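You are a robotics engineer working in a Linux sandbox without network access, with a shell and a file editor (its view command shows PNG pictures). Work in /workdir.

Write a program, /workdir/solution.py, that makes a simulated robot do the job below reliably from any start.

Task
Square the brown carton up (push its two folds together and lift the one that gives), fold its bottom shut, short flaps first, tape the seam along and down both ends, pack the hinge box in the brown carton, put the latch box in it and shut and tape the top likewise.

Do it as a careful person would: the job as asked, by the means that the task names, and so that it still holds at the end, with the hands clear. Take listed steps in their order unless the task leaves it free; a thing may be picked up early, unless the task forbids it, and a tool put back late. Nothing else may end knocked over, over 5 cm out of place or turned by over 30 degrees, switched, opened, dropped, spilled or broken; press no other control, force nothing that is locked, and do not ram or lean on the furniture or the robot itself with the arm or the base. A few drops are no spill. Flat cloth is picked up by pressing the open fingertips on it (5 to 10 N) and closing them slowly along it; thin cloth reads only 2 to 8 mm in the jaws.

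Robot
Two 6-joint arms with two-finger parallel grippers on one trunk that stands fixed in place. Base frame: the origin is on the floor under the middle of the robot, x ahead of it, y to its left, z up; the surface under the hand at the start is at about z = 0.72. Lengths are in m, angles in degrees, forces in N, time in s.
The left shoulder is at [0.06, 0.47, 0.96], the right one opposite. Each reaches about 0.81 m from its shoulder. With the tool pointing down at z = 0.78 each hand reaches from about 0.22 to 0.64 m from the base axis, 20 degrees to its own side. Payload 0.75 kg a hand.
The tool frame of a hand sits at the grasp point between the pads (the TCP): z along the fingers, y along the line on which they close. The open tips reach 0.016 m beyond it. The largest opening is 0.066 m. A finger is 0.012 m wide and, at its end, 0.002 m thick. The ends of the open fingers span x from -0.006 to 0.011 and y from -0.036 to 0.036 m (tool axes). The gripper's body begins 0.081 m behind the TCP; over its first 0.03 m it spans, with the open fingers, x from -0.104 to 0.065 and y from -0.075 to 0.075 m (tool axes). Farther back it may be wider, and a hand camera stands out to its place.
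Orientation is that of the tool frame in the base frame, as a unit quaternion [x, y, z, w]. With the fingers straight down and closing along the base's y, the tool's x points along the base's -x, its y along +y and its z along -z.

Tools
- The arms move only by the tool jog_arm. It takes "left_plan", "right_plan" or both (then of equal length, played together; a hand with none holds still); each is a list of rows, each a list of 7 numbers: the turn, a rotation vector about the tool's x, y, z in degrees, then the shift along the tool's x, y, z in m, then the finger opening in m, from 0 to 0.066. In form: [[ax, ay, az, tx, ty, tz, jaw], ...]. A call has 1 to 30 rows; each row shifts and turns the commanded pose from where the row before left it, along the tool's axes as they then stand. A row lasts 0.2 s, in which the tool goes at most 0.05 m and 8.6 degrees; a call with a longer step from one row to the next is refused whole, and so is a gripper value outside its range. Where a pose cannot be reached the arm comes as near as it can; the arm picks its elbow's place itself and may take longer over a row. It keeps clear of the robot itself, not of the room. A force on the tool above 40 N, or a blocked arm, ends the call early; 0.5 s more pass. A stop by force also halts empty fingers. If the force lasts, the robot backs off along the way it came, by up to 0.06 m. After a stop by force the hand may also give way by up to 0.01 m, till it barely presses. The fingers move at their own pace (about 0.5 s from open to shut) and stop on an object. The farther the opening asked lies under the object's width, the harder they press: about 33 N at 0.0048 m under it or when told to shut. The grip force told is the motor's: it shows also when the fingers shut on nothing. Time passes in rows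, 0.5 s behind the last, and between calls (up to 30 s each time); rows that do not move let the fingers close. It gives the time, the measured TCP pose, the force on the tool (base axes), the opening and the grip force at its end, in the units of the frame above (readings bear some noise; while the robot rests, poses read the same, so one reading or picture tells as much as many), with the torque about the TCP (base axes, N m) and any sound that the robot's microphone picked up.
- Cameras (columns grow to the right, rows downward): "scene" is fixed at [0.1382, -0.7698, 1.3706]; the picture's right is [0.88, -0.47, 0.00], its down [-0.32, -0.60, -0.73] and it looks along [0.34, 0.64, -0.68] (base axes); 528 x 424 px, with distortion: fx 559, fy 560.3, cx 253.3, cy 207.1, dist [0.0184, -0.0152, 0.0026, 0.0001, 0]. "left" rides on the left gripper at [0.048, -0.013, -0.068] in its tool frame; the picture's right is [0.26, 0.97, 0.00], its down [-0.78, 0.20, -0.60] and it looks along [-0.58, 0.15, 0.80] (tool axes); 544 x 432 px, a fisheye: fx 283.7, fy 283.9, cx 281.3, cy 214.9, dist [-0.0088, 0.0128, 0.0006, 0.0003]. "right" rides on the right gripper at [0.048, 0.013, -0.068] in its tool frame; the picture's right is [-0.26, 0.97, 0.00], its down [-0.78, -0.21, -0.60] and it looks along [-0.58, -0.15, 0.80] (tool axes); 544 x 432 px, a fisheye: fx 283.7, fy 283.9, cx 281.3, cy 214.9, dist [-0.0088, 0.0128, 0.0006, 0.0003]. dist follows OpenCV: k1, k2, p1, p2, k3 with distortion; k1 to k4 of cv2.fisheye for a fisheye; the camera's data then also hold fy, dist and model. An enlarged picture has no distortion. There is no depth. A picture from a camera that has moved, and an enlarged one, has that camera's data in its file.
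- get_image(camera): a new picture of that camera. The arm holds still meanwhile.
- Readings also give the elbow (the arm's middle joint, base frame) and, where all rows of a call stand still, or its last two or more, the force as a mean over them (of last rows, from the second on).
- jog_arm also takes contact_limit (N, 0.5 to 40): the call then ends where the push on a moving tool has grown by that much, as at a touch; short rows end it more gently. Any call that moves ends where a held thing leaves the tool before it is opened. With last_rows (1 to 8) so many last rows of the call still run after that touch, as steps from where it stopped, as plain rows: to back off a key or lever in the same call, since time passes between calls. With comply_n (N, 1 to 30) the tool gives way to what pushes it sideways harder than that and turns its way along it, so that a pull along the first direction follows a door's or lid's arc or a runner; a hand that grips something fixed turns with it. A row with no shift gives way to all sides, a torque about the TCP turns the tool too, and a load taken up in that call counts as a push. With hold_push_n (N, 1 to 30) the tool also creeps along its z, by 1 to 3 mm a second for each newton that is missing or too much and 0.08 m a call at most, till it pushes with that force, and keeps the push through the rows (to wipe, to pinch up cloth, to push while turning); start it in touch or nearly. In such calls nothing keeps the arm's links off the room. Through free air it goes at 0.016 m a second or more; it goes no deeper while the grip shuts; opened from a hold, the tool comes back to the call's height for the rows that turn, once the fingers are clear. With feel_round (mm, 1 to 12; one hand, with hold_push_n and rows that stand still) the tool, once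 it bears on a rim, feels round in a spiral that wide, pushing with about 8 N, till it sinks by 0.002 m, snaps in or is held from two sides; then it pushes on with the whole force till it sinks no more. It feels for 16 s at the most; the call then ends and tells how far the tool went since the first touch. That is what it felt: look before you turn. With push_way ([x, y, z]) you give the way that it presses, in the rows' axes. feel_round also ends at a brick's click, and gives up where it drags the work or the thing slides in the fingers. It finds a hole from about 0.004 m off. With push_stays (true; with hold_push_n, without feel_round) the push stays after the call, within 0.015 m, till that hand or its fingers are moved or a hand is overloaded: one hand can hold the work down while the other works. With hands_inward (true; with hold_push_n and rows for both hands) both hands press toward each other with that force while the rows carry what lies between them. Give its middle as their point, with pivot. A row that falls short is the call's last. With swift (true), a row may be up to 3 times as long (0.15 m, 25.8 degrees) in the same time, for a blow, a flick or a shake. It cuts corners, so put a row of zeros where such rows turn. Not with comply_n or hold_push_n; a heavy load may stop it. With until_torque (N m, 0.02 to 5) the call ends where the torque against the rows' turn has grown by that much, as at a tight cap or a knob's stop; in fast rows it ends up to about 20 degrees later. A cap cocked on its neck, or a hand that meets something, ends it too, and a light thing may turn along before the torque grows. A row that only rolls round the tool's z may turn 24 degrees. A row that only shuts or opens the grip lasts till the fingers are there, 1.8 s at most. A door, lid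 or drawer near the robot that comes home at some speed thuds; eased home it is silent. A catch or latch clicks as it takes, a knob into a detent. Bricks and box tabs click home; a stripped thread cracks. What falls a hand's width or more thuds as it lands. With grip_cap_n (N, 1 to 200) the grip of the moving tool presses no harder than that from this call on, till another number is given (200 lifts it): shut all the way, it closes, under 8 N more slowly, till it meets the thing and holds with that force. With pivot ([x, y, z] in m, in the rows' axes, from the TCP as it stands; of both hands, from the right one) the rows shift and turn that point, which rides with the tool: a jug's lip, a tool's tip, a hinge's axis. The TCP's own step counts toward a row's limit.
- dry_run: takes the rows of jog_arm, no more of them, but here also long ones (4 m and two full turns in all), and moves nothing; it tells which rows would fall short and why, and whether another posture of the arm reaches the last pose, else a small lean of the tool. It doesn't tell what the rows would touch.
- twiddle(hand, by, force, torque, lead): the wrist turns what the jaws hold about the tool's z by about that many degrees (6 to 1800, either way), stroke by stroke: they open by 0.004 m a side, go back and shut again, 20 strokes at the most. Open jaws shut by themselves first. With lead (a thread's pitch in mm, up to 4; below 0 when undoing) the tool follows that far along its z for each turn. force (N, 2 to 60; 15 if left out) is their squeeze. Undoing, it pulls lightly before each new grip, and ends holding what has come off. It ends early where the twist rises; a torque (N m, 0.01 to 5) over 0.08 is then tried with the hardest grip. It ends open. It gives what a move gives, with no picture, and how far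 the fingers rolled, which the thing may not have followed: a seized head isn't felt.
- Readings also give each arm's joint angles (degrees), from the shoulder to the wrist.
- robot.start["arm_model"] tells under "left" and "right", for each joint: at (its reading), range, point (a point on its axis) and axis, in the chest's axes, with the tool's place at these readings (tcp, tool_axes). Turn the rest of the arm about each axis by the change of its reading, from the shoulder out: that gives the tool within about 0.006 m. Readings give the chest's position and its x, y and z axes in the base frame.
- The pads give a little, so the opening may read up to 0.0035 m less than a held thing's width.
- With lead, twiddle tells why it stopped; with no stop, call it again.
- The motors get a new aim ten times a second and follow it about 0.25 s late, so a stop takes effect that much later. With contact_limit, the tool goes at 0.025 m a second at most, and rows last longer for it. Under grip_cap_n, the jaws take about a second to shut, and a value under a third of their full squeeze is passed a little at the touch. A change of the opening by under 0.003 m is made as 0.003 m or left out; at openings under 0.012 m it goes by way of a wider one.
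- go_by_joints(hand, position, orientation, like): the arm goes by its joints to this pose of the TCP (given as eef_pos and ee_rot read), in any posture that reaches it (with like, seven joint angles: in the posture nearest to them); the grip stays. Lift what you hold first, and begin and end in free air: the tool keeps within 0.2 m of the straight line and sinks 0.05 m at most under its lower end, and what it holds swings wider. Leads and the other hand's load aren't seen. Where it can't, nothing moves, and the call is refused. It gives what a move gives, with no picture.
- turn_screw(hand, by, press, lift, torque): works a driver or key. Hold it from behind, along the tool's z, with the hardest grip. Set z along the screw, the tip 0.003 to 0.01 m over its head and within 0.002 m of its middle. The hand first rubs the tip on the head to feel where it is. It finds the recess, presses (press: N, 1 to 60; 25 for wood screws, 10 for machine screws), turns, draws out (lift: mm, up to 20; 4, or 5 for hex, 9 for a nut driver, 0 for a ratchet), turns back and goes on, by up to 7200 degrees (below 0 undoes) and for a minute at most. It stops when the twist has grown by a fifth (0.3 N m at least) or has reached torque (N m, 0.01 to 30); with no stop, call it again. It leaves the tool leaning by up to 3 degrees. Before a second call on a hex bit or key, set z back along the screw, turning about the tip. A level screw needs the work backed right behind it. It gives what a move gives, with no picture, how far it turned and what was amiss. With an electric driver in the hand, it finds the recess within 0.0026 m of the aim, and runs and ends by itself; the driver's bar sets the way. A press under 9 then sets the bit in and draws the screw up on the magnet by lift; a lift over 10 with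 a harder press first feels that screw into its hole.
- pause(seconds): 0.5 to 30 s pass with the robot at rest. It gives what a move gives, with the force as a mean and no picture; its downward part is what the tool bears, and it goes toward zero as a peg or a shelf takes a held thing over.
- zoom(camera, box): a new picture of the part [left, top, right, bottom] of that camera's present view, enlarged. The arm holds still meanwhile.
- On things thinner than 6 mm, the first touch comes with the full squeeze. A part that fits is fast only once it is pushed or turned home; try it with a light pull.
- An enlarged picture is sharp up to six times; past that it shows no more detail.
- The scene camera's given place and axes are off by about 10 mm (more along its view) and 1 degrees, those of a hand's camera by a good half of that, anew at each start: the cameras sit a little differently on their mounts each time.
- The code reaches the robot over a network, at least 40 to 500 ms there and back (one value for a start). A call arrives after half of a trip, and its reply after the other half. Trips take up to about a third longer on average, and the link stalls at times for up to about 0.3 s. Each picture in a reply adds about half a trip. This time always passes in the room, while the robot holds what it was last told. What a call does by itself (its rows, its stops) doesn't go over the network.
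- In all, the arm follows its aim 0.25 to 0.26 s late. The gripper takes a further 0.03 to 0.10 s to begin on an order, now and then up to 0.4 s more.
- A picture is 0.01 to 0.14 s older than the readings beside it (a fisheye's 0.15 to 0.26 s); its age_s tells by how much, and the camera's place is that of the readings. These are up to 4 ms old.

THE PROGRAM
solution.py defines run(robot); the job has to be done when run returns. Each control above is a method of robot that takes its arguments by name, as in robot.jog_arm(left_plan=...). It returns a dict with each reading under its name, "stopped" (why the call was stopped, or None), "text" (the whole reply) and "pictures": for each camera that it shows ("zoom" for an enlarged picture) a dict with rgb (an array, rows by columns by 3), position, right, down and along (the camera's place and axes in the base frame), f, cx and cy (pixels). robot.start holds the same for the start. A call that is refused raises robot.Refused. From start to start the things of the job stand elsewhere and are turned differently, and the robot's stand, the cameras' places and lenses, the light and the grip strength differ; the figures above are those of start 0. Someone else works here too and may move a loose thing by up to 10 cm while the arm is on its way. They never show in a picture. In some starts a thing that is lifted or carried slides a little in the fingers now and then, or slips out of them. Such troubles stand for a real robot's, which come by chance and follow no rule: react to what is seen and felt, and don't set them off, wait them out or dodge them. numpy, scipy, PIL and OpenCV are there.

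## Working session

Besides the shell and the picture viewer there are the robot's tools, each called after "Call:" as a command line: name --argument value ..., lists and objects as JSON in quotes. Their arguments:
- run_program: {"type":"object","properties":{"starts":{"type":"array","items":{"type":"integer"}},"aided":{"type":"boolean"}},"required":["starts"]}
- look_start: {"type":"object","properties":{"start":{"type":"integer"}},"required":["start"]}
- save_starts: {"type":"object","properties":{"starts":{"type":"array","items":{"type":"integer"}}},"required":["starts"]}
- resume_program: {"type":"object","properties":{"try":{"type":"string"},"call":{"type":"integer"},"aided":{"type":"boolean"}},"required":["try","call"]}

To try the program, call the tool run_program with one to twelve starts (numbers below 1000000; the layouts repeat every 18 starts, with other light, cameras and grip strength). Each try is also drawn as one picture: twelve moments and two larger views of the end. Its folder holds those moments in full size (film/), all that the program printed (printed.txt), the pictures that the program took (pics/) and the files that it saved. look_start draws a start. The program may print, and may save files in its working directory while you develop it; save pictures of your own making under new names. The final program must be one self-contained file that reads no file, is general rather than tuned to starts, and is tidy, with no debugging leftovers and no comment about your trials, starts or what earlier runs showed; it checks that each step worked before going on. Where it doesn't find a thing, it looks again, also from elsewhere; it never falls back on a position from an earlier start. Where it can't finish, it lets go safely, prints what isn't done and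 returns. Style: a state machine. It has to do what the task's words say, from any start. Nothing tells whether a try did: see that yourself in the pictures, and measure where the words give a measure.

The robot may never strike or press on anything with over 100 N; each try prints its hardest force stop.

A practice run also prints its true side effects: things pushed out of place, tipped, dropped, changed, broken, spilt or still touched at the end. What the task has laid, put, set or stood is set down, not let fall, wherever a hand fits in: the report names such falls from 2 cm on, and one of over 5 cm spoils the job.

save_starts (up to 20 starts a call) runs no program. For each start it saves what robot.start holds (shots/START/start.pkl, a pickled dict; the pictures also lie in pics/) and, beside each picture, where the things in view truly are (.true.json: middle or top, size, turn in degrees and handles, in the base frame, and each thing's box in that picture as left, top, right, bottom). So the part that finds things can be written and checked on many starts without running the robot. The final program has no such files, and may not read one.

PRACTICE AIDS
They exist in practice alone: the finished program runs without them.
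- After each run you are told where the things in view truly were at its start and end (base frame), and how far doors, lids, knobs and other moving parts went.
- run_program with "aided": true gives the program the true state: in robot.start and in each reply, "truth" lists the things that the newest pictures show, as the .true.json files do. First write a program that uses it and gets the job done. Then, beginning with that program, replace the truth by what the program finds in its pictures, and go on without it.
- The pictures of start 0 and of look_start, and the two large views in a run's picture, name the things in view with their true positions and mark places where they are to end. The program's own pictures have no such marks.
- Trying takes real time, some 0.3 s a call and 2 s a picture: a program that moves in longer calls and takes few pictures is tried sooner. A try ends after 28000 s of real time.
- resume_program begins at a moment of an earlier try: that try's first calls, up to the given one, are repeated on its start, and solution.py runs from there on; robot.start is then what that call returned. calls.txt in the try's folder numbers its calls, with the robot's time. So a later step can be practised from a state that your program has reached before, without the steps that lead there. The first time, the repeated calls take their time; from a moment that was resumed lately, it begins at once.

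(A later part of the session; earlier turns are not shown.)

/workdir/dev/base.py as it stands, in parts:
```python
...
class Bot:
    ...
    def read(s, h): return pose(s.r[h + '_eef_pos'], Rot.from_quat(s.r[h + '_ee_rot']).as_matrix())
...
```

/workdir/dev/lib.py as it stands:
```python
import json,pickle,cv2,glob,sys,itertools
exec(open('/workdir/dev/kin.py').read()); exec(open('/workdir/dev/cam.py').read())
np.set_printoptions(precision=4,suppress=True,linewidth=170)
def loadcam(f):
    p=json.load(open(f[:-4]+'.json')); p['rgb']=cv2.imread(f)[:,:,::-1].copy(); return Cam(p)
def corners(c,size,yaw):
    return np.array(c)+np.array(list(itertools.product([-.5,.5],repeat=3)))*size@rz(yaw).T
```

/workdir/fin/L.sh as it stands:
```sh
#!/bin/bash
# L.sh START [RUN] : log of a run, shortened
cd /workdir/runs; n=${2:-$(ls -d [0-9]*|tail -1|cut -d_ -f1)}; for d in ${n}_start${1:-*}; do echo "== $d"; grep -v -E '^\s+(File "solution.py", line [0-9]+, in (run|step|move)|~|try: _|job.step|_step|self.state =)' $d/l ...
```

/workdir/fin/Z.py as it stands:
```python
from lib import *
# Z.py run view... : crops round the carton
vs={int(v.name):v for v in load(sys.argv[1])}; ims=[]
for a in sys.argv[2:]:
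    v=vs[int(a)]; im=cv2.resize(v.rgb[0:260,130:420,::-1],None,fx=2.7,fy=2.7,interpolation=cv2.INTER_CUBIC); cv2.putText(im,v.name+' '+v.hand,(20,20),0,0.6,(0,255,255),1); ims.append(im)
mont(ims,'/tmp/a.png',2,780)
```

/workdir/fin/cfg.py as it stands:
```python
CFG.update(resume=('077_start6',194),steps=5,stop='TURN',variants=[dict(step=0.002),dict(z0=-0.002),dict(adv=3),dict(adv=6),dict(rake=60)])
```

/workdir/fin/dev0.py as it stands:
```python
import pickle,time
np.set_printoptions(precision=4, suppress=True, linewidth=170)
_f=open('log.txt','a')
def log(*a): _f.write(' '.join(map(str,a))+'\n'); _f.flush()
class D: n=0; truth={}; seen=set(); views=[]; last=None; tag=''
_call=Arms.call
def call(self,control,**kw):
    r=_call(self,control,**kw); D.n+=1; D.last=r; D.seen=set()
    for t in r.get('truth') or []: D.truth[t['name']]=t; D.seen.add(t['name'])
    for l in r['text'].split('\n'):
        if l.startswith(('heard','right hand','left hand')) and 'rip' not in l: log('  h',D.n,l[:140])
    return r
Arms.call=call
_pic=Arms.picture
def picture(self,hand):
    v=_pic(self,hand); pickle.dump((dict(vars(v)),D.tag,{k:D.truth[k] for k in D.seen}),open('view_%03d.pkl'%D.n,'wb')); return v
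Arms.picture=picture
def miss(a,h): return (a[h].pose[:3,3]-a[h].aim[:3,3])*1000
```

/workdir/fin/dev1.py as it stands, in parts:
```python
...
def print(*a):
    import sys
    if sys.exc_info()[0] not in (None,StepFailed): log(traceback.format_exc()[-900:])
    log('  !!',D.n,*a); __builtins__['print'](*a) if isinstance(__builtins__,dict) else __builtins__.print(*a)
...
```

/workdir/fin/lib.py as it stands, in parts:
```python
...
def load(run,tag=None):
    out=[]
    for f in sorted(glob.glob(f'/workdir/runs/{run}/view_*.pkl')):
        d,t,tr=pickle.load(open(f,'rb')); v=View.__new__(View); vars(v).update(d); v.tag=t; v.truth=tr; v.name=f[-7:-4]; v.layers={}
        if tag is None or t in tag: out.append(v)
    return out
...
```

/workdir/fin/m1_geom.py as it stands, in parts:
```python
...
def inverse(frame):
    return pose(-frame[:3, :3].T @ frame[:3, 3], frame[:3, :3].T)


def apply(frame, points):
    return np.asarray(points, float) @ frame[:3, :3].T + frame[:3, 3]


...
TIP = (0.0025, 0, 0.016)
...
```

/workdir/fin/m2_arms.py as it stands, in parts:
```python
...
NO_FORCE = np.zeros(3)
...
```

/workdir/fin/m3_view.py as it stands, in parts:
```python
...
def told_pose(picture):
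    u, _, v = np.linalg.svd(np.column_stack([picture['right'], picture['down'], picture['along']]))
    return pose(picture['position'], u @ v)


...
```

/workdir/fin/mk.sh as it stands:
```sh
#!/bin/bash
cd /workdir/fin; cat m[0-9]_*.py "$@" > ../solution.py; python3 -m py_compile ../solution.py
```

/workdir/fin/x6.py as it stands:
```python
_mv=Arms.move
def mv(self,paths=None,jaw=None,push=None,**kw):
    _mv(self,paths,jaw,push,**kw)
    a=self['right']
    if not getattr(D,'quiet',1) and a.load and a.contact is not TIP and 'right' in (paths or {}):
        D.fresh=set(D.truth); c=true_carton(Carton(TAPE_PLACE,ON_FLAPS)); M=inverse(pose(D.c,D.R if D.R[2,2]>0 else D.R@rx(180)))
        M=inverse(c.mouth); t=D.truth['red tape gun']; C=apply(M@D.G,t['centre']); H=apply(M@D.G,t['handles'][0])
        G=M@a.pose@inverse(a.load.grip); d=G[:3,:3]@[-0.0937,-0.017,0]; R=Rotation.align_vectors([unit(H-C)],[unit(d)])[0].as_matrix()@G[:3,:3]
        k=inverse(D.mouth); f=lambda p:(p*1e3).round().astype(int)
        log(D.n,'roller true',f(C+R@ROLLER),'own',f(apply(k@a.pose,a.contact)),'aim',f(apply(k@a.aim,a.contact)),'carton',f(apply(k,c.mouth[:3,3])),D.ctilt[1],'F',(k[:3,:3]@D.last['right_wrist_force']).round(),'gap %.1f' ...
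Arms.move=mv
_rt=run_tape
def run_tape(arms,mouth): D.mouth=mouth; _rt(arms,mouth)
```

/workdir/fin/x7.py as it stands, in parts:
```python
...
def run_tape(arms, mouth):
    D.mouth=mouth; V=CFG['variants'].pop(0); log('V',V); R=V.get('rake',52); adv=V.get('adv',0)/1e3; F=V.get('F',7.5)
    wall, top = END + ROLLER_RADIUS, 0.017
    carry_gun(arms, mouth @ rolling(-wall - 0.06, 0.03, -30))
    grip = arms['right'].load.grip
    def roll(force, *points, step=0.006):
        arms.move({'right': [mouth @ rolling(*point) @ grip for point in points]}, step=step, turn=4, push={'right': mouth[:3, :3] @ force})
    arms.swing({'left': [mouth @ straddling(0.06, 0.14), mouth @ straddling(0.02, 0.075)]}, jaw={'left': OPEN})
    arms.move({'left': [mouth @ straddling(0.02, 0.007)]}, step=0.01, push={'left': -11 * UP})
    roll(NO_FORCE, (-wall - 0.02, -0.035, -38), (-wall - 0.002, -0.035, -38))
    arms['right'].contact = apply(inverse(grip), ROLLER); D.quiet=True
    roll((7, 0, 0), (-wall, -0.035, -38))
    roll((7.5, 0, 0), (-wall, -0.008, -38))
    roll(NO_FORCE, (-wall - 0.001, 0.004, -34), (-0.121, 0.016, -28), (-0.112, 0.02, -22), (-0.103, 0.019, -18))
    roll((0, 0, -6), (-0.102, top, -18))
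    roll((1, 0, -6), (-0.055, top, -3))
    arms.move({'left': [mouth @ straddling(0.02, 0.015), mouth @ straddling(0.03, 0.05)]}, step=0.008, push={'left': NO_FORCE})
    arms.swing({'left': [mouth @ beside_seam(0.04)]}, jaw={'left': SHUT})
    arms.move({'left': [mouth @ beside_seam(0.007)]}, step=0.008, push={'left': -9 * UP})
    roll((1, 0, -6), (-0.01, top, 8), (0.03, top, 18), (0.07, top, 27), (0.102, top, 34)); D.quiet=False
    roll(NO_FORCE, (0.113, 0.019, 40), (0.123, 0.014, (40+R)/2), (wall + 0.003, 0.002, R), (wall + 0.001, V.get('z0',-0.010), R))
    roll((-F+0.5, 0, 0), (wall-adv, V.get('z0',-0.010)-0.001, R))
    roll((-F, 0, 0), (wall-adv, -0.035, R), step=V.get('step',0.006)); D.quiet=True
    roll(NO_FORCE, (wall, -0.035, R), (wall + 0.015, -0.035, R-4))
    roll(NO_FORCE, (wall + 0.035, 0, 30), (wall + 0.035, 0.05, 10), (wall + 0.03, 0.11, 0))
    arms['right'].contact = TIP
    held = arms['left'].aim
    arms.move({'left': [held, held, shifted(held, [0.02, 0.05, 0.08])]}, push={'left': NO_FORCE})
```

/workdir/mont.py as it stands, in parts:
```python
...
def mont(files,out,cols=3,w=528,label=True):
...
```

```bash
cd /workdir/runs; for d in 066_start0 067_start1 076_start5 077_start3 077_start4 077_start6; do echo == $d; grep -E 'heard: snap|tints' $d/log.txt | tr -s ' ' | tr '\n' ';' | cut -c1-700; echo; done; n=$(grep -m1 'heard: snap' 066_start0/log.txt | awk '{print $2}'); awk -v n=$n '$1>=n-8 && $1<=n+1' 066_start0/moves.txt | cut -c1-150
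```

```text
== 066_start0
 h 415 heard: snap;

== 067_start1
 h 224 heard: snap; tints [0.51 0.54 0.54]; h 401 heard: snap; tints [0.51 0.51 0.57];

== 076_start5

== 077_start3
 h 253 heard: snap; tints [0.35 0.02 0.54]; h 299 heard: snap; tints [0.35 0. 0.55]; h 339 heard: snap; tints [0.35 0. 0.55]; h 400 heard: snap; tints [0.34 0.01 0.55]; h 467 heard: snap; tints [0.35 0. 0.53]; tints [0.35 0. 0.53]; h 527 heard: snap; tints [0.34 0.01 0.53]; h 573 heard: snap;

== 077_start4
 h 239 heard: snap; tints [0.4 0. 0.58]; h 285 heard: snap; tints [0.41 0.01 0.57]; h 331 heard: snap; tints [0.41 0.01 0.52]; h 377 heard: snap; tints [0.41 0.01 0.57]; h 423 heard: snap; tints [0.41 0. 0.53]; tints [0.41 0. 0.53]; h 483 heard: snap; tints [0.41 0.57 0.56];

== 077_start6
 h 241 heard: snap; tints [0.5 0. 0.54]; h 287 heard: snap; tints [ 0.5 -0.01 0.55]; h 333 heard: snap; tints [0.51 0. 0.54]; h 379 heard: snap; tints [0.51 0.01 0.53]; h 425 heard: snap; tints [ 0.51 -0.01 0.53]; h 471 heard: snap; tints [ 0.49 -0. 0.56]; h 529 heard: snap; tints [0.51 0.01 0.56]; h 575 heard: snap;

407 run_tape:1234 l tip [ 0.3698 -0.0656  0.8532] miss [-0.7 -2.2 -1.6] F [-12.  12.   1.] gap 0.0000
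408 run_tape:1235 l tip [ 0.3684 -0.0619  0.816 ] miss [-2.1  1.6 -5.9] F [-2.  5. 19.] gap 0.0000
410 run_tape:1236 r tip [ 0.2475 -0.0042  0.9808] miss [ 5.8 -4.5 -2.7] F [  1. -11.   2.] gap 0.0217
411 run_tape:1237 r tip [0.1982 0.0469 0.9261] miss [ 2.  -2.9 -2.6] F [-0.  2.  0.] gap 0.0217
412 run_tape:1238 r tip [0.1995 0.0452 0.9229] miss [ 3.4 -5.7 -3. ] F [-3.  5. -1.] gap 0.0218
413 run_tape:1239 r tip [0.1998 0.044  0.8983] miss [ 4.5 -7.4 -2.9] F [-5.  4. -0.] gap 0.0218
414 run_tape:1240 r tip [0.1968 0.047  0.9038] miss [ 4.2 -8.5 -6.1] F [ -0.   5. -10.] gap 0.0218
416 run_tape:1241 r tip [ 0.2749 -0.0378  1.0827] miss [-0.2 -1.8 -6.8] F [ 0.  3. -9.] gap 0.0218
```

```bash
cd /workdir; ls *.md *.txt 2>/dev/null; ls; grep -l -i 'snap' runs/0[0-5]*/log.txt 2>/dev/null | wc -l
```

```text
__pycache__
dev
fin
mont.py
pics
runs
shots
solution.py
start0
4
```

```bash
cd /workdir/fin; python3 -c "
from lib import *
vs={int(v.name):v for v in load('079_start6')}
ims=[]
for n in (209,211,221):
    v=vs[n]; im=cv2.resize(v.rgb[0:330,100:460,::-1],None,fx=2,fy=2,interpolation=cv2.INTER_CUBIC); ims.append(im)
mont(ims,'/tmp/a.png',3,600)
"; grep -h 'held red' ../runs/066_start0/log.txt ../runs/067_start1/log.txt | head -12
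```

```text
80   held red tape gun [-45.   18.6   1.6] tilt 0 gap 0.0217
81   held red tape gun [-44.4  18.4   1. ] tilt 0 gap 0.0217
199   held red tape gun [ 30.8 -17.4  31.5] tilt 0 gap 0.0217
200   held red tape gun [ 31.  -17.2  31.7] tilt 0 gap 0.0217
201   held red tape gun [ 30.9 -17.3  31.9] tilt 0 gap 0.0217
202   held red tape gun [ 30.9 -17.3  31.9] tilt 0 gap 0.0217
203   held red tape gun [ 26.6 -17.2  30.9] tilt 90 gap 0.0217
204   held red tape gun [ 26.6 -17.2  30.9] tilt 90 gap 0.0217
205   held red tape gun [ 26.6 -17.2  30.9] tilt 90 gap 0.0217
206   held red tape gun [ 25.9 -16.8  31.2] tilt 90 gap 0.0217
207   held red tape gun [ 26.1 -16.8  31. ] tilt 90 gap 0.0217
208   held red tape gun [ 26.8 -16.9  30.7] tilt 90 gap 0.0217
```

View /tmp/a.png

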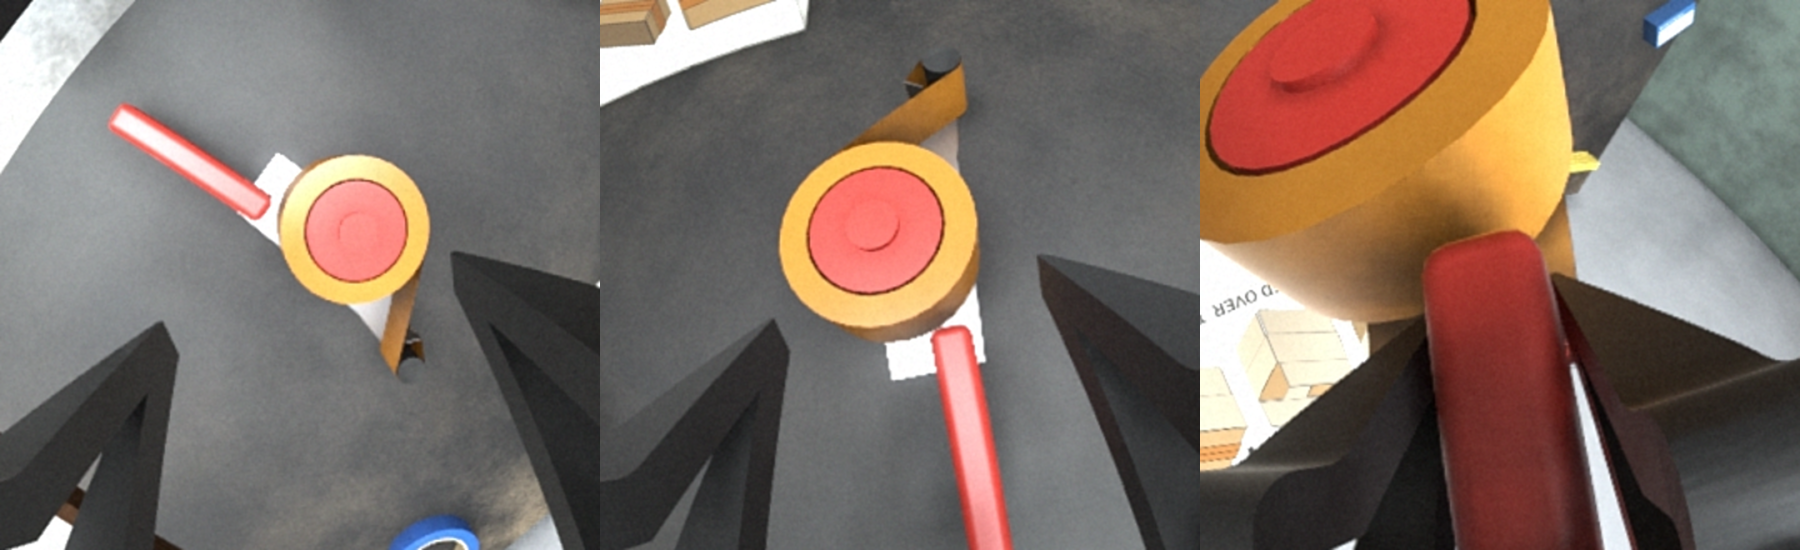

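```bash
cd /workdir/runs; for d in 067_start1 067_start2 067_start3 067_start4 067_start5 067_start6 077_start3 077_start4; do echo "== $d: $(grep -E 'held red' $d/log.txt | grep -v -- '-4[0-9]\.\? ' | tr -s ' ' | sed 's/held red tape gun//' | awk '{$1=$1};1' | cut -c1-44 | awk 'NR<=14' | awk '{k=$(NF-2); if (k!=p) printf "%s; ", $0; p=k}')"; done; grep -h "in hand" 077_start3/log.txt | head -4;  grep -h "grasp_force\|grip" 077_start3/calls.txt | head -2 | cut -c1-200
```

```text
== 067_start1: 203 [ 26.6 -17.2 30.9] tilt 90 gap 0.0217; 
== 067_start2: 
== 067_start3: 200 [ 30.1 -15.5 34.4] tilt 2 gap 0.0217; 203 [ 22.1 -17.8 31.8] tilt 92 gap 0.0217; 
== 067_start4: 230 [ 24.5 -18.4 31.8] tilt 7 gap 0.0218; 231 [ 23.2 -18.1 32.7] tilt 10 gap 0.0218; 233 [ 21.2 -16.6 37.2] tilt 100 gap 0.0218; 239 [ 21.1 -17.3 37.4] tilt 99 gap 0.0218; 
== 067_start5: 
== 067_start6: 
== 077_start3: 232 [ 31 -15 25] tilt 92 gap 0.0217; 255 [ 24 -18 25] tilt 6 gap 0.0217; 274 [ 26 -17 22] tilt 0 gap 0.0217; 278 [ 32 -15 24] tilt 91 gap 0.0217; 301 [ 24 -17 24] tilt 4 gap 0.0217; 320 [ 26 -17 20] tilt 0 gap 0.0220; 324 [ 30 -16 24] tilt 96 gap 0.0220; 333 [ 27 -22 22] tilt 84 gap 0.0257; 334 [ 34 -16 24] tilt 86 gap 0.0220; 338 [ 31 -24 22] tilt 78 gap 0.0254; 344 [ 40 -16 24] tilt 84 gap 0.0220; 347 [ 35 -18 21] tilt 3 gap 0.0220; 381 [ 27 -17 21] tilt 0 gap 0.0220; 
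== 077_start4: 218 [ 27 -17 30] tilt 97 gap 0.0218; 260 [ 30 -18 26] tilt 0 gap 0.0218; 263 [ 27 -18 30] tilt 9 gap 0.0218; 287 [ 22 -19 37] tilt 12 gap 0.0218; 289 [ 27 -18 33] tilt 0 gap 0.0218; 310 [ 32 -16 33] tilt 96 gap 0.0218; 352 [ 31 -18 23] tilt 0 gap 0.0218; 356 [ 26 -16 36] tilt 98 gap 0.0218; 381 [ 31 -17 32] tilt 0 gap 0.0218; 400 [ 30 -18 30] tilt 7 gap 0.0218; 422 [ 30 -14 31] tilt 89 gap 0.0222; 
229    in hand: centre [ 29.1 -17.   26.5] turn -1.3 true centre [ 25.7 -17.3  22.2]
233    in hand: centre [ 28.1 -17.   27.6] turn -3.8 true centre [ 31.3 -15.4  24.6]
275    in hand: centre [ 29.1 -17.   25.8] turn -1.6 true centre [ 26.1 -16.7  21.8]
279    in hand: centre [ 28.6 -17.   26.6] turn -2.5 true centre [ 32.2 -15.   23.8]
```

```bash
cd /workdir/runs; for f in 066_start0 067_start1 079_start6; do echo == $f; grep -E -A2 '^(ROLLER|TAPING_GRIP|def rolling|FLAT_PLACE|TAPE_PLACE)' $f/solution.py | grep -v '^--' | cut -c1-170 | grep -v '^$'; done; grep -n -B1 -A6 "if self.load\|self.weight\|self.load" 067_start1/solution.py | grep -i -E 'load|weight' | head; awk '$1>=216 && $1<=225' 067_start1/moves.txt | cut -c1-110;  awk '$1>=233 && $1<=241' 079_start6/moves.txt | cut -c1-110;
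```

```text
== 066_start0
ROLLER, ROLLER_RADIUS = (0.1415, -0.0505, 0), 0.012
TAPING_GRIP = at([-0.0282, -0.017, -0.0082], ry(-45) @ DOWN @ rz(180))
SLIDING_GRIP = at([-0.0475, -0.017, -0.012], DOWN)
HANDLE, GUN_WEIGHT = 0.022, 4.5
def rolling(x, z, rake):
    """The pose of the gun with its roller there in the plane of the seam, raked forward by that angle."""
    return at([x, 0.004, z], ry(rake) @ pointing([0, 1, 0], [-1, 0, 0]), ROLLER)
FLAT_PLACE, FOLD_PLACE, TAPE_PLACE, GUN_PLACE = (0.41, -0.03, 90), (0.345, 0.03, 90), (0.355, -0.13, 132), (0.43, -0.55, 8)
BOX_PLACES = [(0.3, 0.33, 0), (0.3, 0.33, 180)] + [(0.54, 0.3, heading) for heading in range(0, 360, 45)]
BOTH_SHUT = {hand: SHUT for hand in SIDE}
== 067_start1
ROLLER, ROLLER_RADIUS = (0.1415, -0.0505, 0), 0.012
TAPING_GRIP = at([-0.0282, -0.017, -0.0082], ry(-45) @ DOWN @ rz(180))
SLIDING_GRIP = at([-0.0475, -0.017, -0.012], DOWN)
HANDLE, GUN_WEIGHT = 0.022, 4.5
def rolling(x, z, rake):
    """The pose of the gun with its roller there in the plane of the seam, raked forward by that angle."""
    return at([x, 0.004, z], ry(rake) @ pointing([0, 1, 0], [-1, 0, 0]), ROLLER)
FLAT_PLACE, FOLD_PLACE, TAPE_PLACE, GUN_PLACE = (0.41, -0.03, 90), (0.345, 0.03, 90), (0.355, -0.13, 132), (0.43, -0.55, 8)
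BOX_PLACES = [(0.3, 0.33, 0), (0.3, 0.33, 180)] + [(0.54, 0.3, heading) for heading in range(0, 360, 45)]
BOTH_SHUT = {hand: SHUT for hand in SIDE}
== 079_start6
ROLLER, ROLLER_RADIUS = (0.1415, -0.0505, 0), 0.012
TAPING_GRIP = at([-0.027, -0.017, -0.014], ry(-45) @ DOWN @ rz(180))  # a grip is the hand's pose in the thing's frame
HOVER = 0.12
def rolling(x, z, rake):
    """The pose of the gun with its roller there in the plane of the seam, raked forward by that angle."""
    return at([x, 0.004, z], ry(rake) @ pointing([0, 1, 0], [-1, 0, 0]), ROLLER)
FLAT_PLACE, FOLD_PLACE, TAPE_PLACE, GUN_PLACE = (0.41, -0.03, 90), (0.345, 0.03, 90), (0.355, -0.13, 132), (0.43, -0.55, 8)
BOX_PLACES = [(0.3, 0.33, 0), (0.3, 0.33, 180)] + [(0.54, 0.3, heading) for heading in range(0, 360, 45)]
BOTH_SHUT = {hand: SHUT for hand in SIDE}
200:        self.weight = (NO_FORCE, TIP)
243:        outer = sum(torque(force, apply(frames[-1], spot)) for force, spot in ((push, self.contact), self.weight))
244-        lead = self.drag * (FRICTION + np.abs(own) * FRICTION_UNDER_LOAD) - own * SAG + outer * SOFTNESS
216 run_tape:1319 l tip [ 0.3683 -0.0672  0.9259] miss [-0.5 -3.9 -3.2] F [-12.  11.  -1.] gap 0.0000
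217 run_tape:1320 l tip [ 0.3665 -0.0635  0.8903] miss [-2.4 -0.2 -5.8] F [ 6. -0. 21.] gap 0.0000
219 run_tape:1321 r tip [ 0.2487 -0.0026  1.0559] miss [ 7.7 -5.2 -1.7] F [  1. -13.   1.] gap 0.0217
220 run_tape:1322 r tip [0.1989 0.0522 0.9993] miss [ 1.9 -1.1 -3.5] F [-1.  2.  1.] gap 0.0217
221 run_tape:1323 r tip [0.1998 0.0505 0.9931] miss [ 3.4 -3.3 -7.1] F [-5. 12. -2.] gap 0.0217
222 run_tape:1324 r tip [0.201  0.0495 0.972 ] miss [ 5.1 -4.5 -3.8] F [-4.  6.  2.] gap 0.0217
223 run_tape:1325 r tip [0.1973 0.0528 0.9788] miss [ 3.8 -5.  -6. ] F [ -1.  -0. -10.] gap 0.0217
225 run_tape:1326 r tip [ 0.277  -0.0353  1.1575] miss [ 1.8 -1.7 -6.1] F [ -2.   2. -12.] gap 0.0217
233 mv:1968 l tip [ 0.3693 -0.0624  0.8903] miss [-0.1  0.5 -5.8] F [ 2.  1. 18.] gap 0.0000
235 mv:1968 r tip [ 0.253  -0.0026  1.0533] miss [ 6.5 -5.2 -3. ] F [  1. -15.  -2.] gap 0.0220
236 mv:1968 r tip [0.2025 0.0505 0.9984] miss [ 2.1 -0.7 -3.8] F [-1.  8. -0.] gap 0.0217
237 mv:1968 r tip [0.2056 0.0488 0.9952] miss [ 5.3 -3.8 -4.2] F [-3. 16. -3.] gap 0.0223
238 mv:1968 r tip [0.2069 0.0469 0.9721] miss [ 7. -7. -2.] F [-3.  7.  0.] gap 0.0226
239 mv:1968 r tip [0.2019 0.0529 0.9784] miss [ 4.9 -3.9 -5. ] F [  1.   1. -10.] gap 0.0226
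241 mv:1968 r tip [ 0.2815 -0.0348  1.1561] miss [ 2.5 -3.  -5.2] F [ -0.   3. -11.] gap 0.0223
```

```bash
cd /workdir/fin; echo "CFG.update(resume=('077_start6',194),steps=3,stop='TURN',variants=[dict(rake=60),dict(rake=52,F=3),dict(rake=66)])" > cfg.py; ./mk.sh dev0.py dev1.py x6.py x7.py
```

```text
(no output)
```

Call:
resume_program --try "077_start6" --call 194 --aided true

```text
start 6: the program ran to its end; ended at 813 s after 147 calls; force stops 0; side effects: none; picture: runs/080_start6/film.png
truly, at the start (base frame, m): brown carton middle [0.42, -0.185, 0.722], turned -90.0 degrees; hinge box middle [0.41, 0.122, 0.734], turned 110.0 degrees; brown carton inside top [0.38, -0.185, 0.798], turned -90.0 degrees; latch box middle [0.557, 0.009, 0.737], turned 130.0 degrees; brown carton back wall middle [0.42, -0.335, 0.731], turned to 178.0 degrees (shut 90.0, open 0.0); brown carton right wall middle [0.42, -0.37, 0.724], turned to 2.0 degrees (shut 90.0, open 0.0); brown carton back bottom flap middle [0.336, -0.335, 0.731], turned to 0.0 degrees (shut 90.0, open 0.0); brown carton back top flap middle [0.504, -0.335, 0.731], turned to 0.0 degrees (shut 90.0, open 0.0); brown carton right bottom flap middle [0.34, -0.37, 0.724], turned to -0.0 degrees (shut 90.0, open 0.0); brown carton right top flap middle [0.5, -0.37, 0.724], turned to -0.0 degrees (shut 90.0, open 0.0); brown carton left wall middle [0.42, -0.15, 0.728], turned to 2.0 degrees (shut 90.0, open 0.0); brown carton front bottom flap middle [0.336, -0.185, 0.722], turned to 0.0 degrees (shut 90.0, open 0.0); brown carton front top flap middle [0.504, -0.185, 0.722], turned to 0.0 degrees (shut 90.0, open 0.0); brown carton left bottom flap middle [0.34, -0.15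, 0.728], turned to 0.0 degrees (shut 90.0, open 0.0); brown carton left top flap middle [0.5, -0.15, 0.728], turned to 0.0 degrees (shut 90.0, open 0.0); red tape gun middle [0.454, -0.606, 0.749], turned 10.0 degrees
truly, at the end (base frame, m): brown carton middle [0.308, -0.179, 0.841], turned -47.0 degrees; hinge box middle [0.541, 0.301, 0.734], turned 136.0 degrees; brown carton inside top [0.364, -0.126, 0.881], turned -47.0 degrees; latch box middle [0.304, 0.331, 0.737], turned 0.0 degrees; brown carton back bottom flap middle [0.393, -0.1, 0.887], turned to 90.3 degrees (shut 90.0, open 0.0); brown carton left bottom flap middle [0.313, -0.073, 0.883], turned to 90.0 degrees (shut 90.0, open 0.0); brown carton back wall middle [0.421, -0.074, 0.841], turned to 90.7 degrees (shut 90.0, open 0.0); brown carton left wall middle [0.288, -0.045, 0.841], turned to 89.3 degrees (shut 90.0, open 0.0); brown carton front bottom flap middle [0.336, -0.152, 0.887], turned to 90.1 degrees (shut 90.0, open 0.0); brown carton right bottom flap middle [0.415, -0.18, 0.883], turned to 90.0 degrees (shut 90.0, open 0.0); brown carton right wall middle [0.441, -0.208, 0.841], turned to 89.3 degrees (shut 90.0, open 0.0); brown carton left top flap middle [0.288, -0.045, 0.762], turned to 0.0 degrees (shut 90.0, open 0.0); red tape gun middle [0.442, -0.557, 0.749], turned 5.0 degrees; brown carton right top flap middle [0.441, -0.208, 0.762], turned to -0.0 degrees (shut 90.0, open 0.0); brown carton front top flap middle [0.309, -0.178, 0.758], turned to 1.1 degrees (shut 90.0, open 0.0)
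truly, parts that move: brown carton back wall turns from 90 (shut) to 0 (open) degrees: 178 at the start, 90.1 to 178 on the way, 90.7 at the end; brown carton right wall turns from 90 (shut) to 0 (open) degrees: 2 at the start, 2 to 89.9 on the way, 89.3 at the end; brown carton back bottom flap turns from 90 (shut) to 0 (open) degrees: 0 at the start, 0 to 90.3 on the way, 90.3 at the end; brown carton back top flap turns from 90 (shut) to 0 (open) degrees: 0 at the start, -1.5 to 0.6 on the way, 0.4 at the end; brown carton right bottom flap turns from 90 (shut) to 0 (open) degrees: -0 at the start, -0 to 90.2 on the way, 90 at the end; brown carton right top flap turns from 90 (shut) to 0 (open) degrees: -0 at the start, -0 to -0 on the way, -0 at the end; brown carton left wall turns from 90 (shut) to 0 (open) degrees: 2 at the start, 2 to 89.9 on the way, 89.3 at the end; brown carton front bottom flap turns from 90 (shut) to 0 (open) degrees: 0 at the start, 0 to 90.3 on the way, 90.1 at the end
```

```bash
cd /workdir/fin; ./L.sh | grep -E '^V|roller|tints|heard|!!|^\['
```

```text
[194] TAPE/bottom t=
V {'rake': 60}
236 roller true [124 0 -10] own [125 3 -11] aim [127 4 -10] carton [-1 4 0] [ 0. 0. -1.] F [ 14. -10. -2.] gap 21.7 True
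237 roller true [126 3 -20] own [122 5 -16] aim [126 4 -11] carton [-1 4 0] [ 0. 0. -1.] F [ 26. -16. -5.] gap 22.0 True
238 roller true [125 0 -40] own [121 3 -35] aim [126 4 -35] carton [-1 4 0] [ 0. 0. -1.] F [ 8. -2. 1.] gap 22.0 True
 h 241 heard: snap
[249] TAPE/bottom t=551.7
 tints [0.39 0. 0.57]
V {'rake': 52, 'F': 3}
282 roller true [127 2 -15] own [124 5 -13] aim [127 4 -10] carton [-3 3 0] [ 0. 0. -1.] F [ 6. -6. -0.] gap 22.0 True
283 roller true [126 2 -17] own [122 4 -15] aim [126 4 -11] carton [-3 3 0] [ 0. 0. -1.] F [ 15. -10. -2.] gap 22.0 True
284 roller true [126 1 -42] own [121 4 -38] aim [126 4 -35] carton [-3 3 0] [ 0. 0. -1.] F [ 4. -2. 1.] gap 22.0 True
 h 287 heard: snap
[295] TAPE/bottom t=681.5
 tints [0.37 0.01 0.57]
V {'rake': 66}
328 roller true [129 2 -8] own [126 5 -6] aim [127 4 -10] carton [-4 4 0] [ 0. 0. -1.] F [10. -7. -1.] gap 22.0 True
329 roller true [125 2 -15] own [121 4 -12] aim [126 4 -11] carton [-4 4 0] [ 0. 0. -1.] F [ 25. -14. -5.] gap 22.0 True
330 roller true [126 2 -42] own [120 4 -35] aim [126 4 -35] carton [-4 4 0] [ 0. 0. -1.] F [ 7. -1. 0.] gap 22.0 True
 h 333 heard: snap
[341] TAPE/bottom t=813.0
```

```bash
cd /workdir/runs; awk '$1>=392 && $1<=500 || /^\[(4|39)/' 077_start4/log.txt | tr -s ' '| cut -c1-130 | grep -v again; awk '$1>=476 && $1<=484' 077_start4/moves.txt | cut -c1-110; awk '$1>=231 && $1<=240' 077_start4/moves.txt | cut -c1-110
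```

```text
[45] PARK_BOXES/bottom t=85.8
398 held red tape gun [ 32 -19 25] tilt 0 gap 0.0218
399 in hand: centre [ 31.4 -17. 25.9] turn -0.4 true centre [ 32.1 -18.7 24.8]
400 held red tape gun [ 30 -18 30] tilt 7 gap 0.0218
403 in hand: centre [ 28.9 -17. 30. ] turn -8.5 true centre [ 29.4 -17. 30.4]
422 held red tape gun [ 30 -14 31] tilt 89 gap 0.0222
427 held red tape gun [ 32 -18 27] tilt 2 gap 0.0218
[431] TAPE/bottom t=1047.4
434 carton x 0.3686 y -0.1286 h 134.3 z 0.121 sh 90.6 S 87 87 L 51 51 q 0.94 err 0.5 -0.8 h -0.2 sh -0 F 0 0 0 0
437 locate tape gun [ 0.46 -0.556 6.499] err 1.2 -0.6 0.1
444 held red tape gun [-43 18 3] tilt 0 gap 0.0218
[448] TAPE/bottom t=1076.2
451 locate tape gun [ 0.429 -0.55 7.843] err 0.8 -0.5 0.4
458 held red tape gun [ 32 -18 24] tilt 0 gap 0.0218
459 in hand: centre [ 30.7 -17. 24.8] turn -0.3 true centre [ 31.7 -18.5 23.8]
460 held red tape gun [ 30 -18 28] tilt 7 gap 0.0218
463 in hand: centre [ 28.5 -17. 28.6] turn -8.4 true centre [ 29.2 -16.3 29.3]
484 held red tape gun [ 31 -15 32] tilt 89 gap 0.0218
487 held red tape gun [ 34 -18 28] tilt 2 gap 0.0218
[491] TAPE/bottom t=1196.8
494 carton x 0.3728 y -0.1297 h 134.8 z 0.121 sh 91.1 S 87 87 L 51 51 q 0.94 err 0.8 -0.5 h 0.2 sh 0 F 0 0 0 0
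477 run_tape:1459 r tip [ 0.2615 -0.0026  1.0515] miss [ 6.2 -6.1 -4.5] F [  0. -13.  -1.] gap 0.0218
478 run_tape:1460 r tip [0.2099 0.0487 0.9943] miss [ 1.7 -2.3 -6.9] F [-0.  3.  0.] gap 0.0218
479 run_tape:1461 r tip [0.2133 0.0469 0.9907] miss [ 6.  -5.7 -7. ] F [-2.  2. -5.] gap 0.0218
480 run_tape:1462 r tip [0.214  0.0459 0.9713] miss [ 6.9 -7.3 -1.8] F [-2.  4.  1.] gap 0.0218
481 run_tape:1463 r tip [0.2087 0.0519 0.9795] miss [ 4.3 -1.8 -4.7] F [-0.  6. -8.] gap 0.0218
483 run_tape:1464 r tip [ 0.2896 -0.0332  1.1556] miss [ 1.1 -1.2 -6.5] F [  0.   2. -10.] gap 0.0218
484 run_tape:1467 l tip [ 0.4015 -0.0119  0.9744] miss [ 0.8 -1.1 -1.7] F [ 0. -2. -5.] gap 0.0000
231 run_tape:1458 l tip [ 0.367  -0.062   0.8909] miss [-1.9  0.  -5.2] F [-1.  4. 19.] gap 0.0000
233 run_tape:1459 r tip [0.2521 0.0011 1.0532] miss [ 6.6 -4.1 -2.4] F [  0. -14.  -1.] gap 0.0218
234 run_tape:1460 r tip [0.2025 0.0541 0.9976] miss [ 1.7 -1.  -3.3] F [-2. 11. -2.] gap 0.0218
235 run_tape:1461 r tip [0.2039 0.0524 0.9909] miss [ 3.6 -4.1 -6.8] F [-5. 24. -4.] gap 0.0218
236 run_tape:1462 r tip [0.2042 0.0511 0.9716] miss [ 3.9 -5.8 -1.8] F [-2.  5.  0.] gap 0.0218
237 run_tape:1463 r tip [0.2001 0.0568 0.9802] miss [ 2.2 -1.7 -3.6] F [-1.  2. -9.] gap 0.0218
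239 run_tape:1464 r tip [ 0.278  -0.0325  1.1565] miss [ 0.2 -1.5 -4.5] F [  1.   2. -10.] gap 0.0218
240 run_tape:1467 l tip [ 0.3887 -0.0121  0.9774] miss [-0.2 -0.1  1.3] F [-0. -1. -6.] gap 0.0000
```

```bash
cd /workdir/fin; python3 Z.py 080_start6 251 297
```

```text
(no output)
```

View /tmp/a.png

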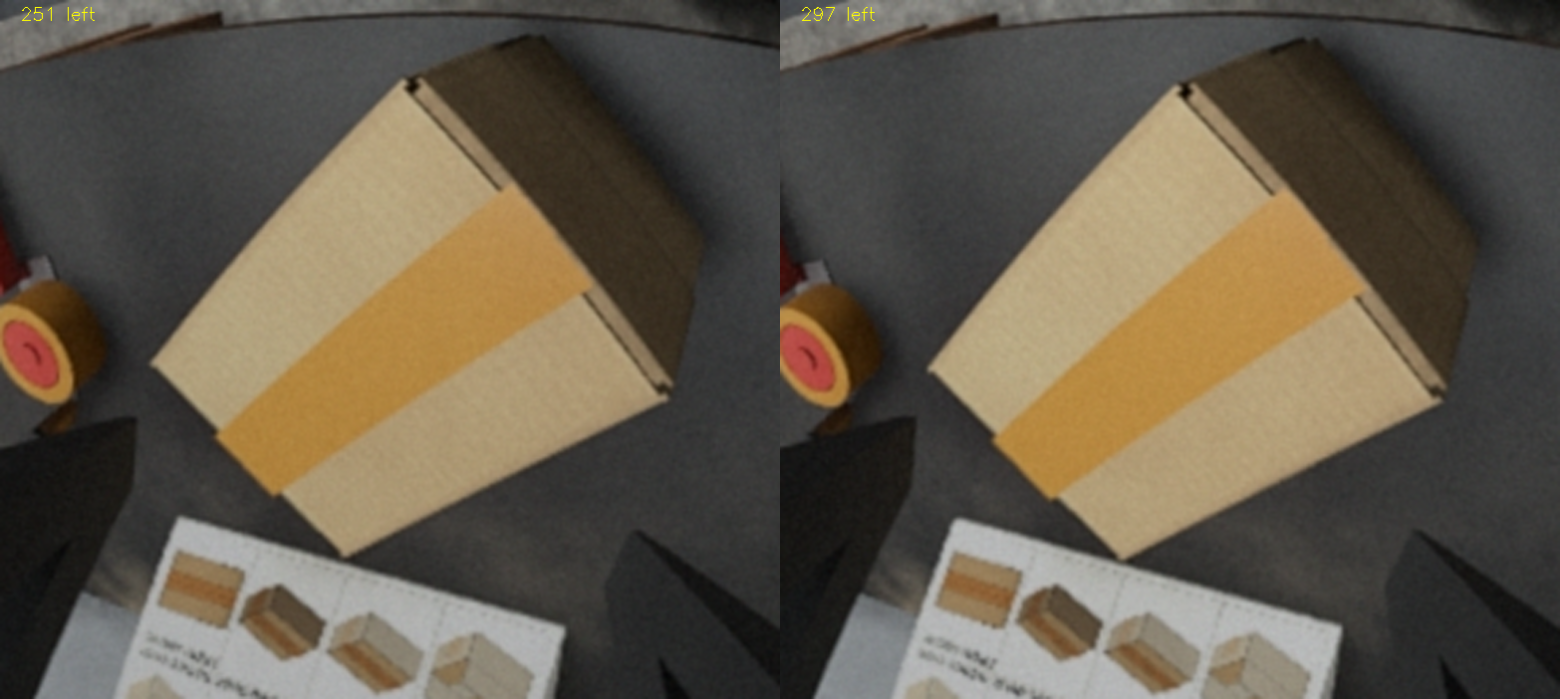

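```bash
cd /workdir/fin; python3 - <<'E'
s=open('x7.py').read()
a=s.index("    roll(NO_FORCE, (wall, -0.035, R), (wall + 0.015")
b=s.index("    arms['right'].contact = TIP")
s=s[:a]+'''    def snap(k):
        c=arms.call('get_image',camera='scene')['pictures']['scene'] if not hasattr(D,'cam') else D.cam; D.cam=c
        p=apply(inverse(told_pose(c))@inverse(D.G),apply(mouth,[0.13,0,0.01])); u=p[:2]/p[2]*c['f']+[c['cx'],c['cy']]
        r=arms.call('zoom',camera='scene',box=[int(u[0]-55),int(u[1]-55),int(u[0]+55),int(u[1]+45)])
        cv2.imwrite('z_%03d.png'%D.n,np.asarray(r['pictures']['zoom']['rgb'])[:,:,::-1]); log(D.n,'zoom',k)
    snap('wall')
    for p in V.get('exit',[(15,-35,48),(35,-35,48),(35,0,30),(35,25,20),(35,50,10),(33,80,5),(30,110,0)]):
        roll(NO_FORCE,(wall+p[0]/1e3,p[1]/1e3,p[2])); snap(p)
'''+s[b:]
open('x8.py','w').write(s)
E
echo "CFG.update(resume=('077_start6',194),steps=2,stop='TURN',variants=[dict(),dict(exit=[(15,-35,52),(40,-40,52),(70,-45,45),(100,-45,35),(100,0,30),(60,110,0)])])" > cfg.py; ./mk.sh dev0.py dev1.py x6.py x8.py
```

```text
(no output)
```

Call:
resume_program --try "077_start6" --call 194 --aided true

```text
start 6: the program ran to its end; ended at 692 s after 125 calls; force stops 0; side effects: none; picture: runs/081_start6/film.png
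truly, at the start (base frame, m): brown carton middle [0.42, -0.185, 0.722], turned -90.0 degrees; hinge box middle [0.41, 0.122, 0.734], turned 110.0 degrees; brown carton inside top [0.38, -0.185, 0.798], turned -90.0 degrees; latch box middle [0.557, 0.009, 0.737], turned 130.0 degrees; brown carton back wall middle [0.42, -0.335, 0.731], turned to 178.0 degrees (shut 90.0, open 0.0); brown carton right wall middle [0.42, -0.37, 0.724], turned to 2.0 degrees (shut 90.0, open 0.0); brown carton back bottom flap middle [0.336, -0.335, 0.731], turned to 0.0 degrees (shut 90.0, open 0.0); brown carton back top flap middle [0.504, -0.335, 0.731], turned to 0.0 degrees (shut 90.0, open 0.0); brown carton right bottom flap middle [0.34, -0.37, 0.724], turned to -0.0 degrees (shut 90.0, open 0.0); brown carton right top flap middle [0.5, -0.37, 0.724], turned to -0.0 degrees (shut 90.0, open 0.0); brown carton left wall middle [0.42, -0.15, 0.728], turned to 2.0 degrees (shut 90.0, open 0.0); brown carton front bottom flap middle [0.336, -0.185, 0.722], turned to 0.0 degrees (shut 90.0, open 0.0); brown carton front top flap middle [0.504, -0.185, 0.722], turned to 0.0 degrees (shut 90.0, open 0.0); brown carton left bottom flap middle [0.34, -0.15, 0.728], turned to 0.0 degrees (shut 90.0, open 0.0); brown carton left top flap middle [0.5, -0.15, 0.728], turned to 0.0 degrees (shut 90.0, open 0.0); red tape gun middle [0.454, -0.606, 0.749], turned 10.0 degrees
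truly, at the end (base frame, m): brown carton middle [0.305, -0.179, 0.841], turned -47.0 degrees; hinge box middle [0.541, 0.301, 0.734], turned 136.0 degrees; brown carton inside top [0.361, -0.126, 0.881], turned -47.0 degrees; latch box middle [0.304, 0.331, 0.737], turned 0.0 degrees; brown carton back bottom flap middle [0.39, -0.101, 0.887], turned to 90.3 degrees (shut 90.0, open 0.0); brown carton left bottom flap middle [0.311, -0.073, 0.883], turned to 90.0 degrees (shut 90.0, open 0.0); brown carton back wall middle [0.418, -0.075, 0.841], turned to 90.4 degrees (shut 90.0, open 0.0); brown carton left wall middle [0.285, -0.045, 0.841], turned to 89.6 degrees (shut 90.0, open 0.0); brown carton front bottom flap middle [0.333, -0.153, 0.887], turned to 90.2 degrees (shut 90.0, open 0.0); brown carton right bottom flap middle [0.412, -0.18, 0.883], turned to 90.0 degrees (shut 90.0, open 0.0); brown carton right wall middle [0.438, -0.208, 0.841], turned to 89.6 degrees (shut 90.0, open 0.0); brown carton left top flap middle [0.285, -0.045, 0.762], turned to 0.0 degrees (shut 90.0, open 0.0); red tape gun middle [0.441, -0.554, 0.749], turned 6.0 degrees; brown carton front top flap middle [0.305, -0.178, 0.758], turned to 1.1 degrees (shut 90.0, open 0.0); brown carton right top flap middle [0.437, -0.209, 0.762], turned to -0.0 degrees (shut 90.0, open 0.0)
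truly, parts that move: brown carton back wall turns from 90 (shut) to 0 (open) degrees: 178 at the start, 90.1 to 178 on the way, 90.4 at the end; brown carton right wall turns from 90 (shut) to 0 (open) degrees: 2 at the start, 2 to 89.9 on the way, 89.6 at the end; brown carton back bottom flap turns from 90 (shut) to 0 (open) degrees: 0 at the start, 0 to 90.3 on the way, 90.3 at the end; brown carton back top flap turns from 90 (shut) to 0 (open) degrees: 0 at the start, -1.9 to 0.5 on the way, 0.2 at the end; brown carton right bottom flap turns from 90 (shut) to 0 (open) degrees: -0 at the start, -0 to 90.1 on the way, 90 at the end; brown carton right top flap turns from 90 (shut) to 0 (open) degrees: -0 at the start, -0 to -0 on the way, -0 at the end; brown carton left wall turns from 90 (shut) to 0 (open) degrees: 2 at the start, 2 to 89.9 on the way, 89.6 at the end; brown carton front bottom flap turns from 90 (shut) to 0 (open) degrees: 0 at the start, 0 to 90.3 on the way, 90.2 at the end
```

```bash
cd /workdir/fin; ./L.sh | grep -E '^V|zoom|tints|heard|!!|^\['; python3 -c "
from lib import *
d=sorted(glob.glob('/workdir/runs/0*'))[-1]
ims=[cv2.imread(f) for f in sorted(glob.glob(d+'/z_*.png'))]; print(len(ims),ims[0].shape); mont(ims,'/tmp/a.png',4,400)"
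```

```text
[194] TAPE/bottom t=
V {}
240 zoom wall
242 zoom (15, -35, 48)
244 zoom (35, -35, 48)
246 zoom (35, 0, 30)
248 zoom (35, 25, 20)
250 zoom (35, 50, 10)
252 zoom (33, 80, 5)
 h 253 heard: snap
254 zoom (30, 110, 0)
[262] TAPE/bottom t=556.1
 tints [ 0.4 -0.01 0.01]
V {'exit': [(15, -35, 52), (40, -40, 52), (70, -45, 45), (100, -45, 35), (100, 0, 30), (60, 110, 0)]}
298 zoom wall
300 zoom (15, -35, 52)
302 zoom (40, -40, 52)
 h 303 heard: snap
304 zoom (70, -45, 45)
306 zoom (100, -45, 35)
308 zoom (100, 0, 30)
310 zoom (60, 110, 0)
[319] TAPE/bottom t=691.9
15 (425, 528, 3)
```

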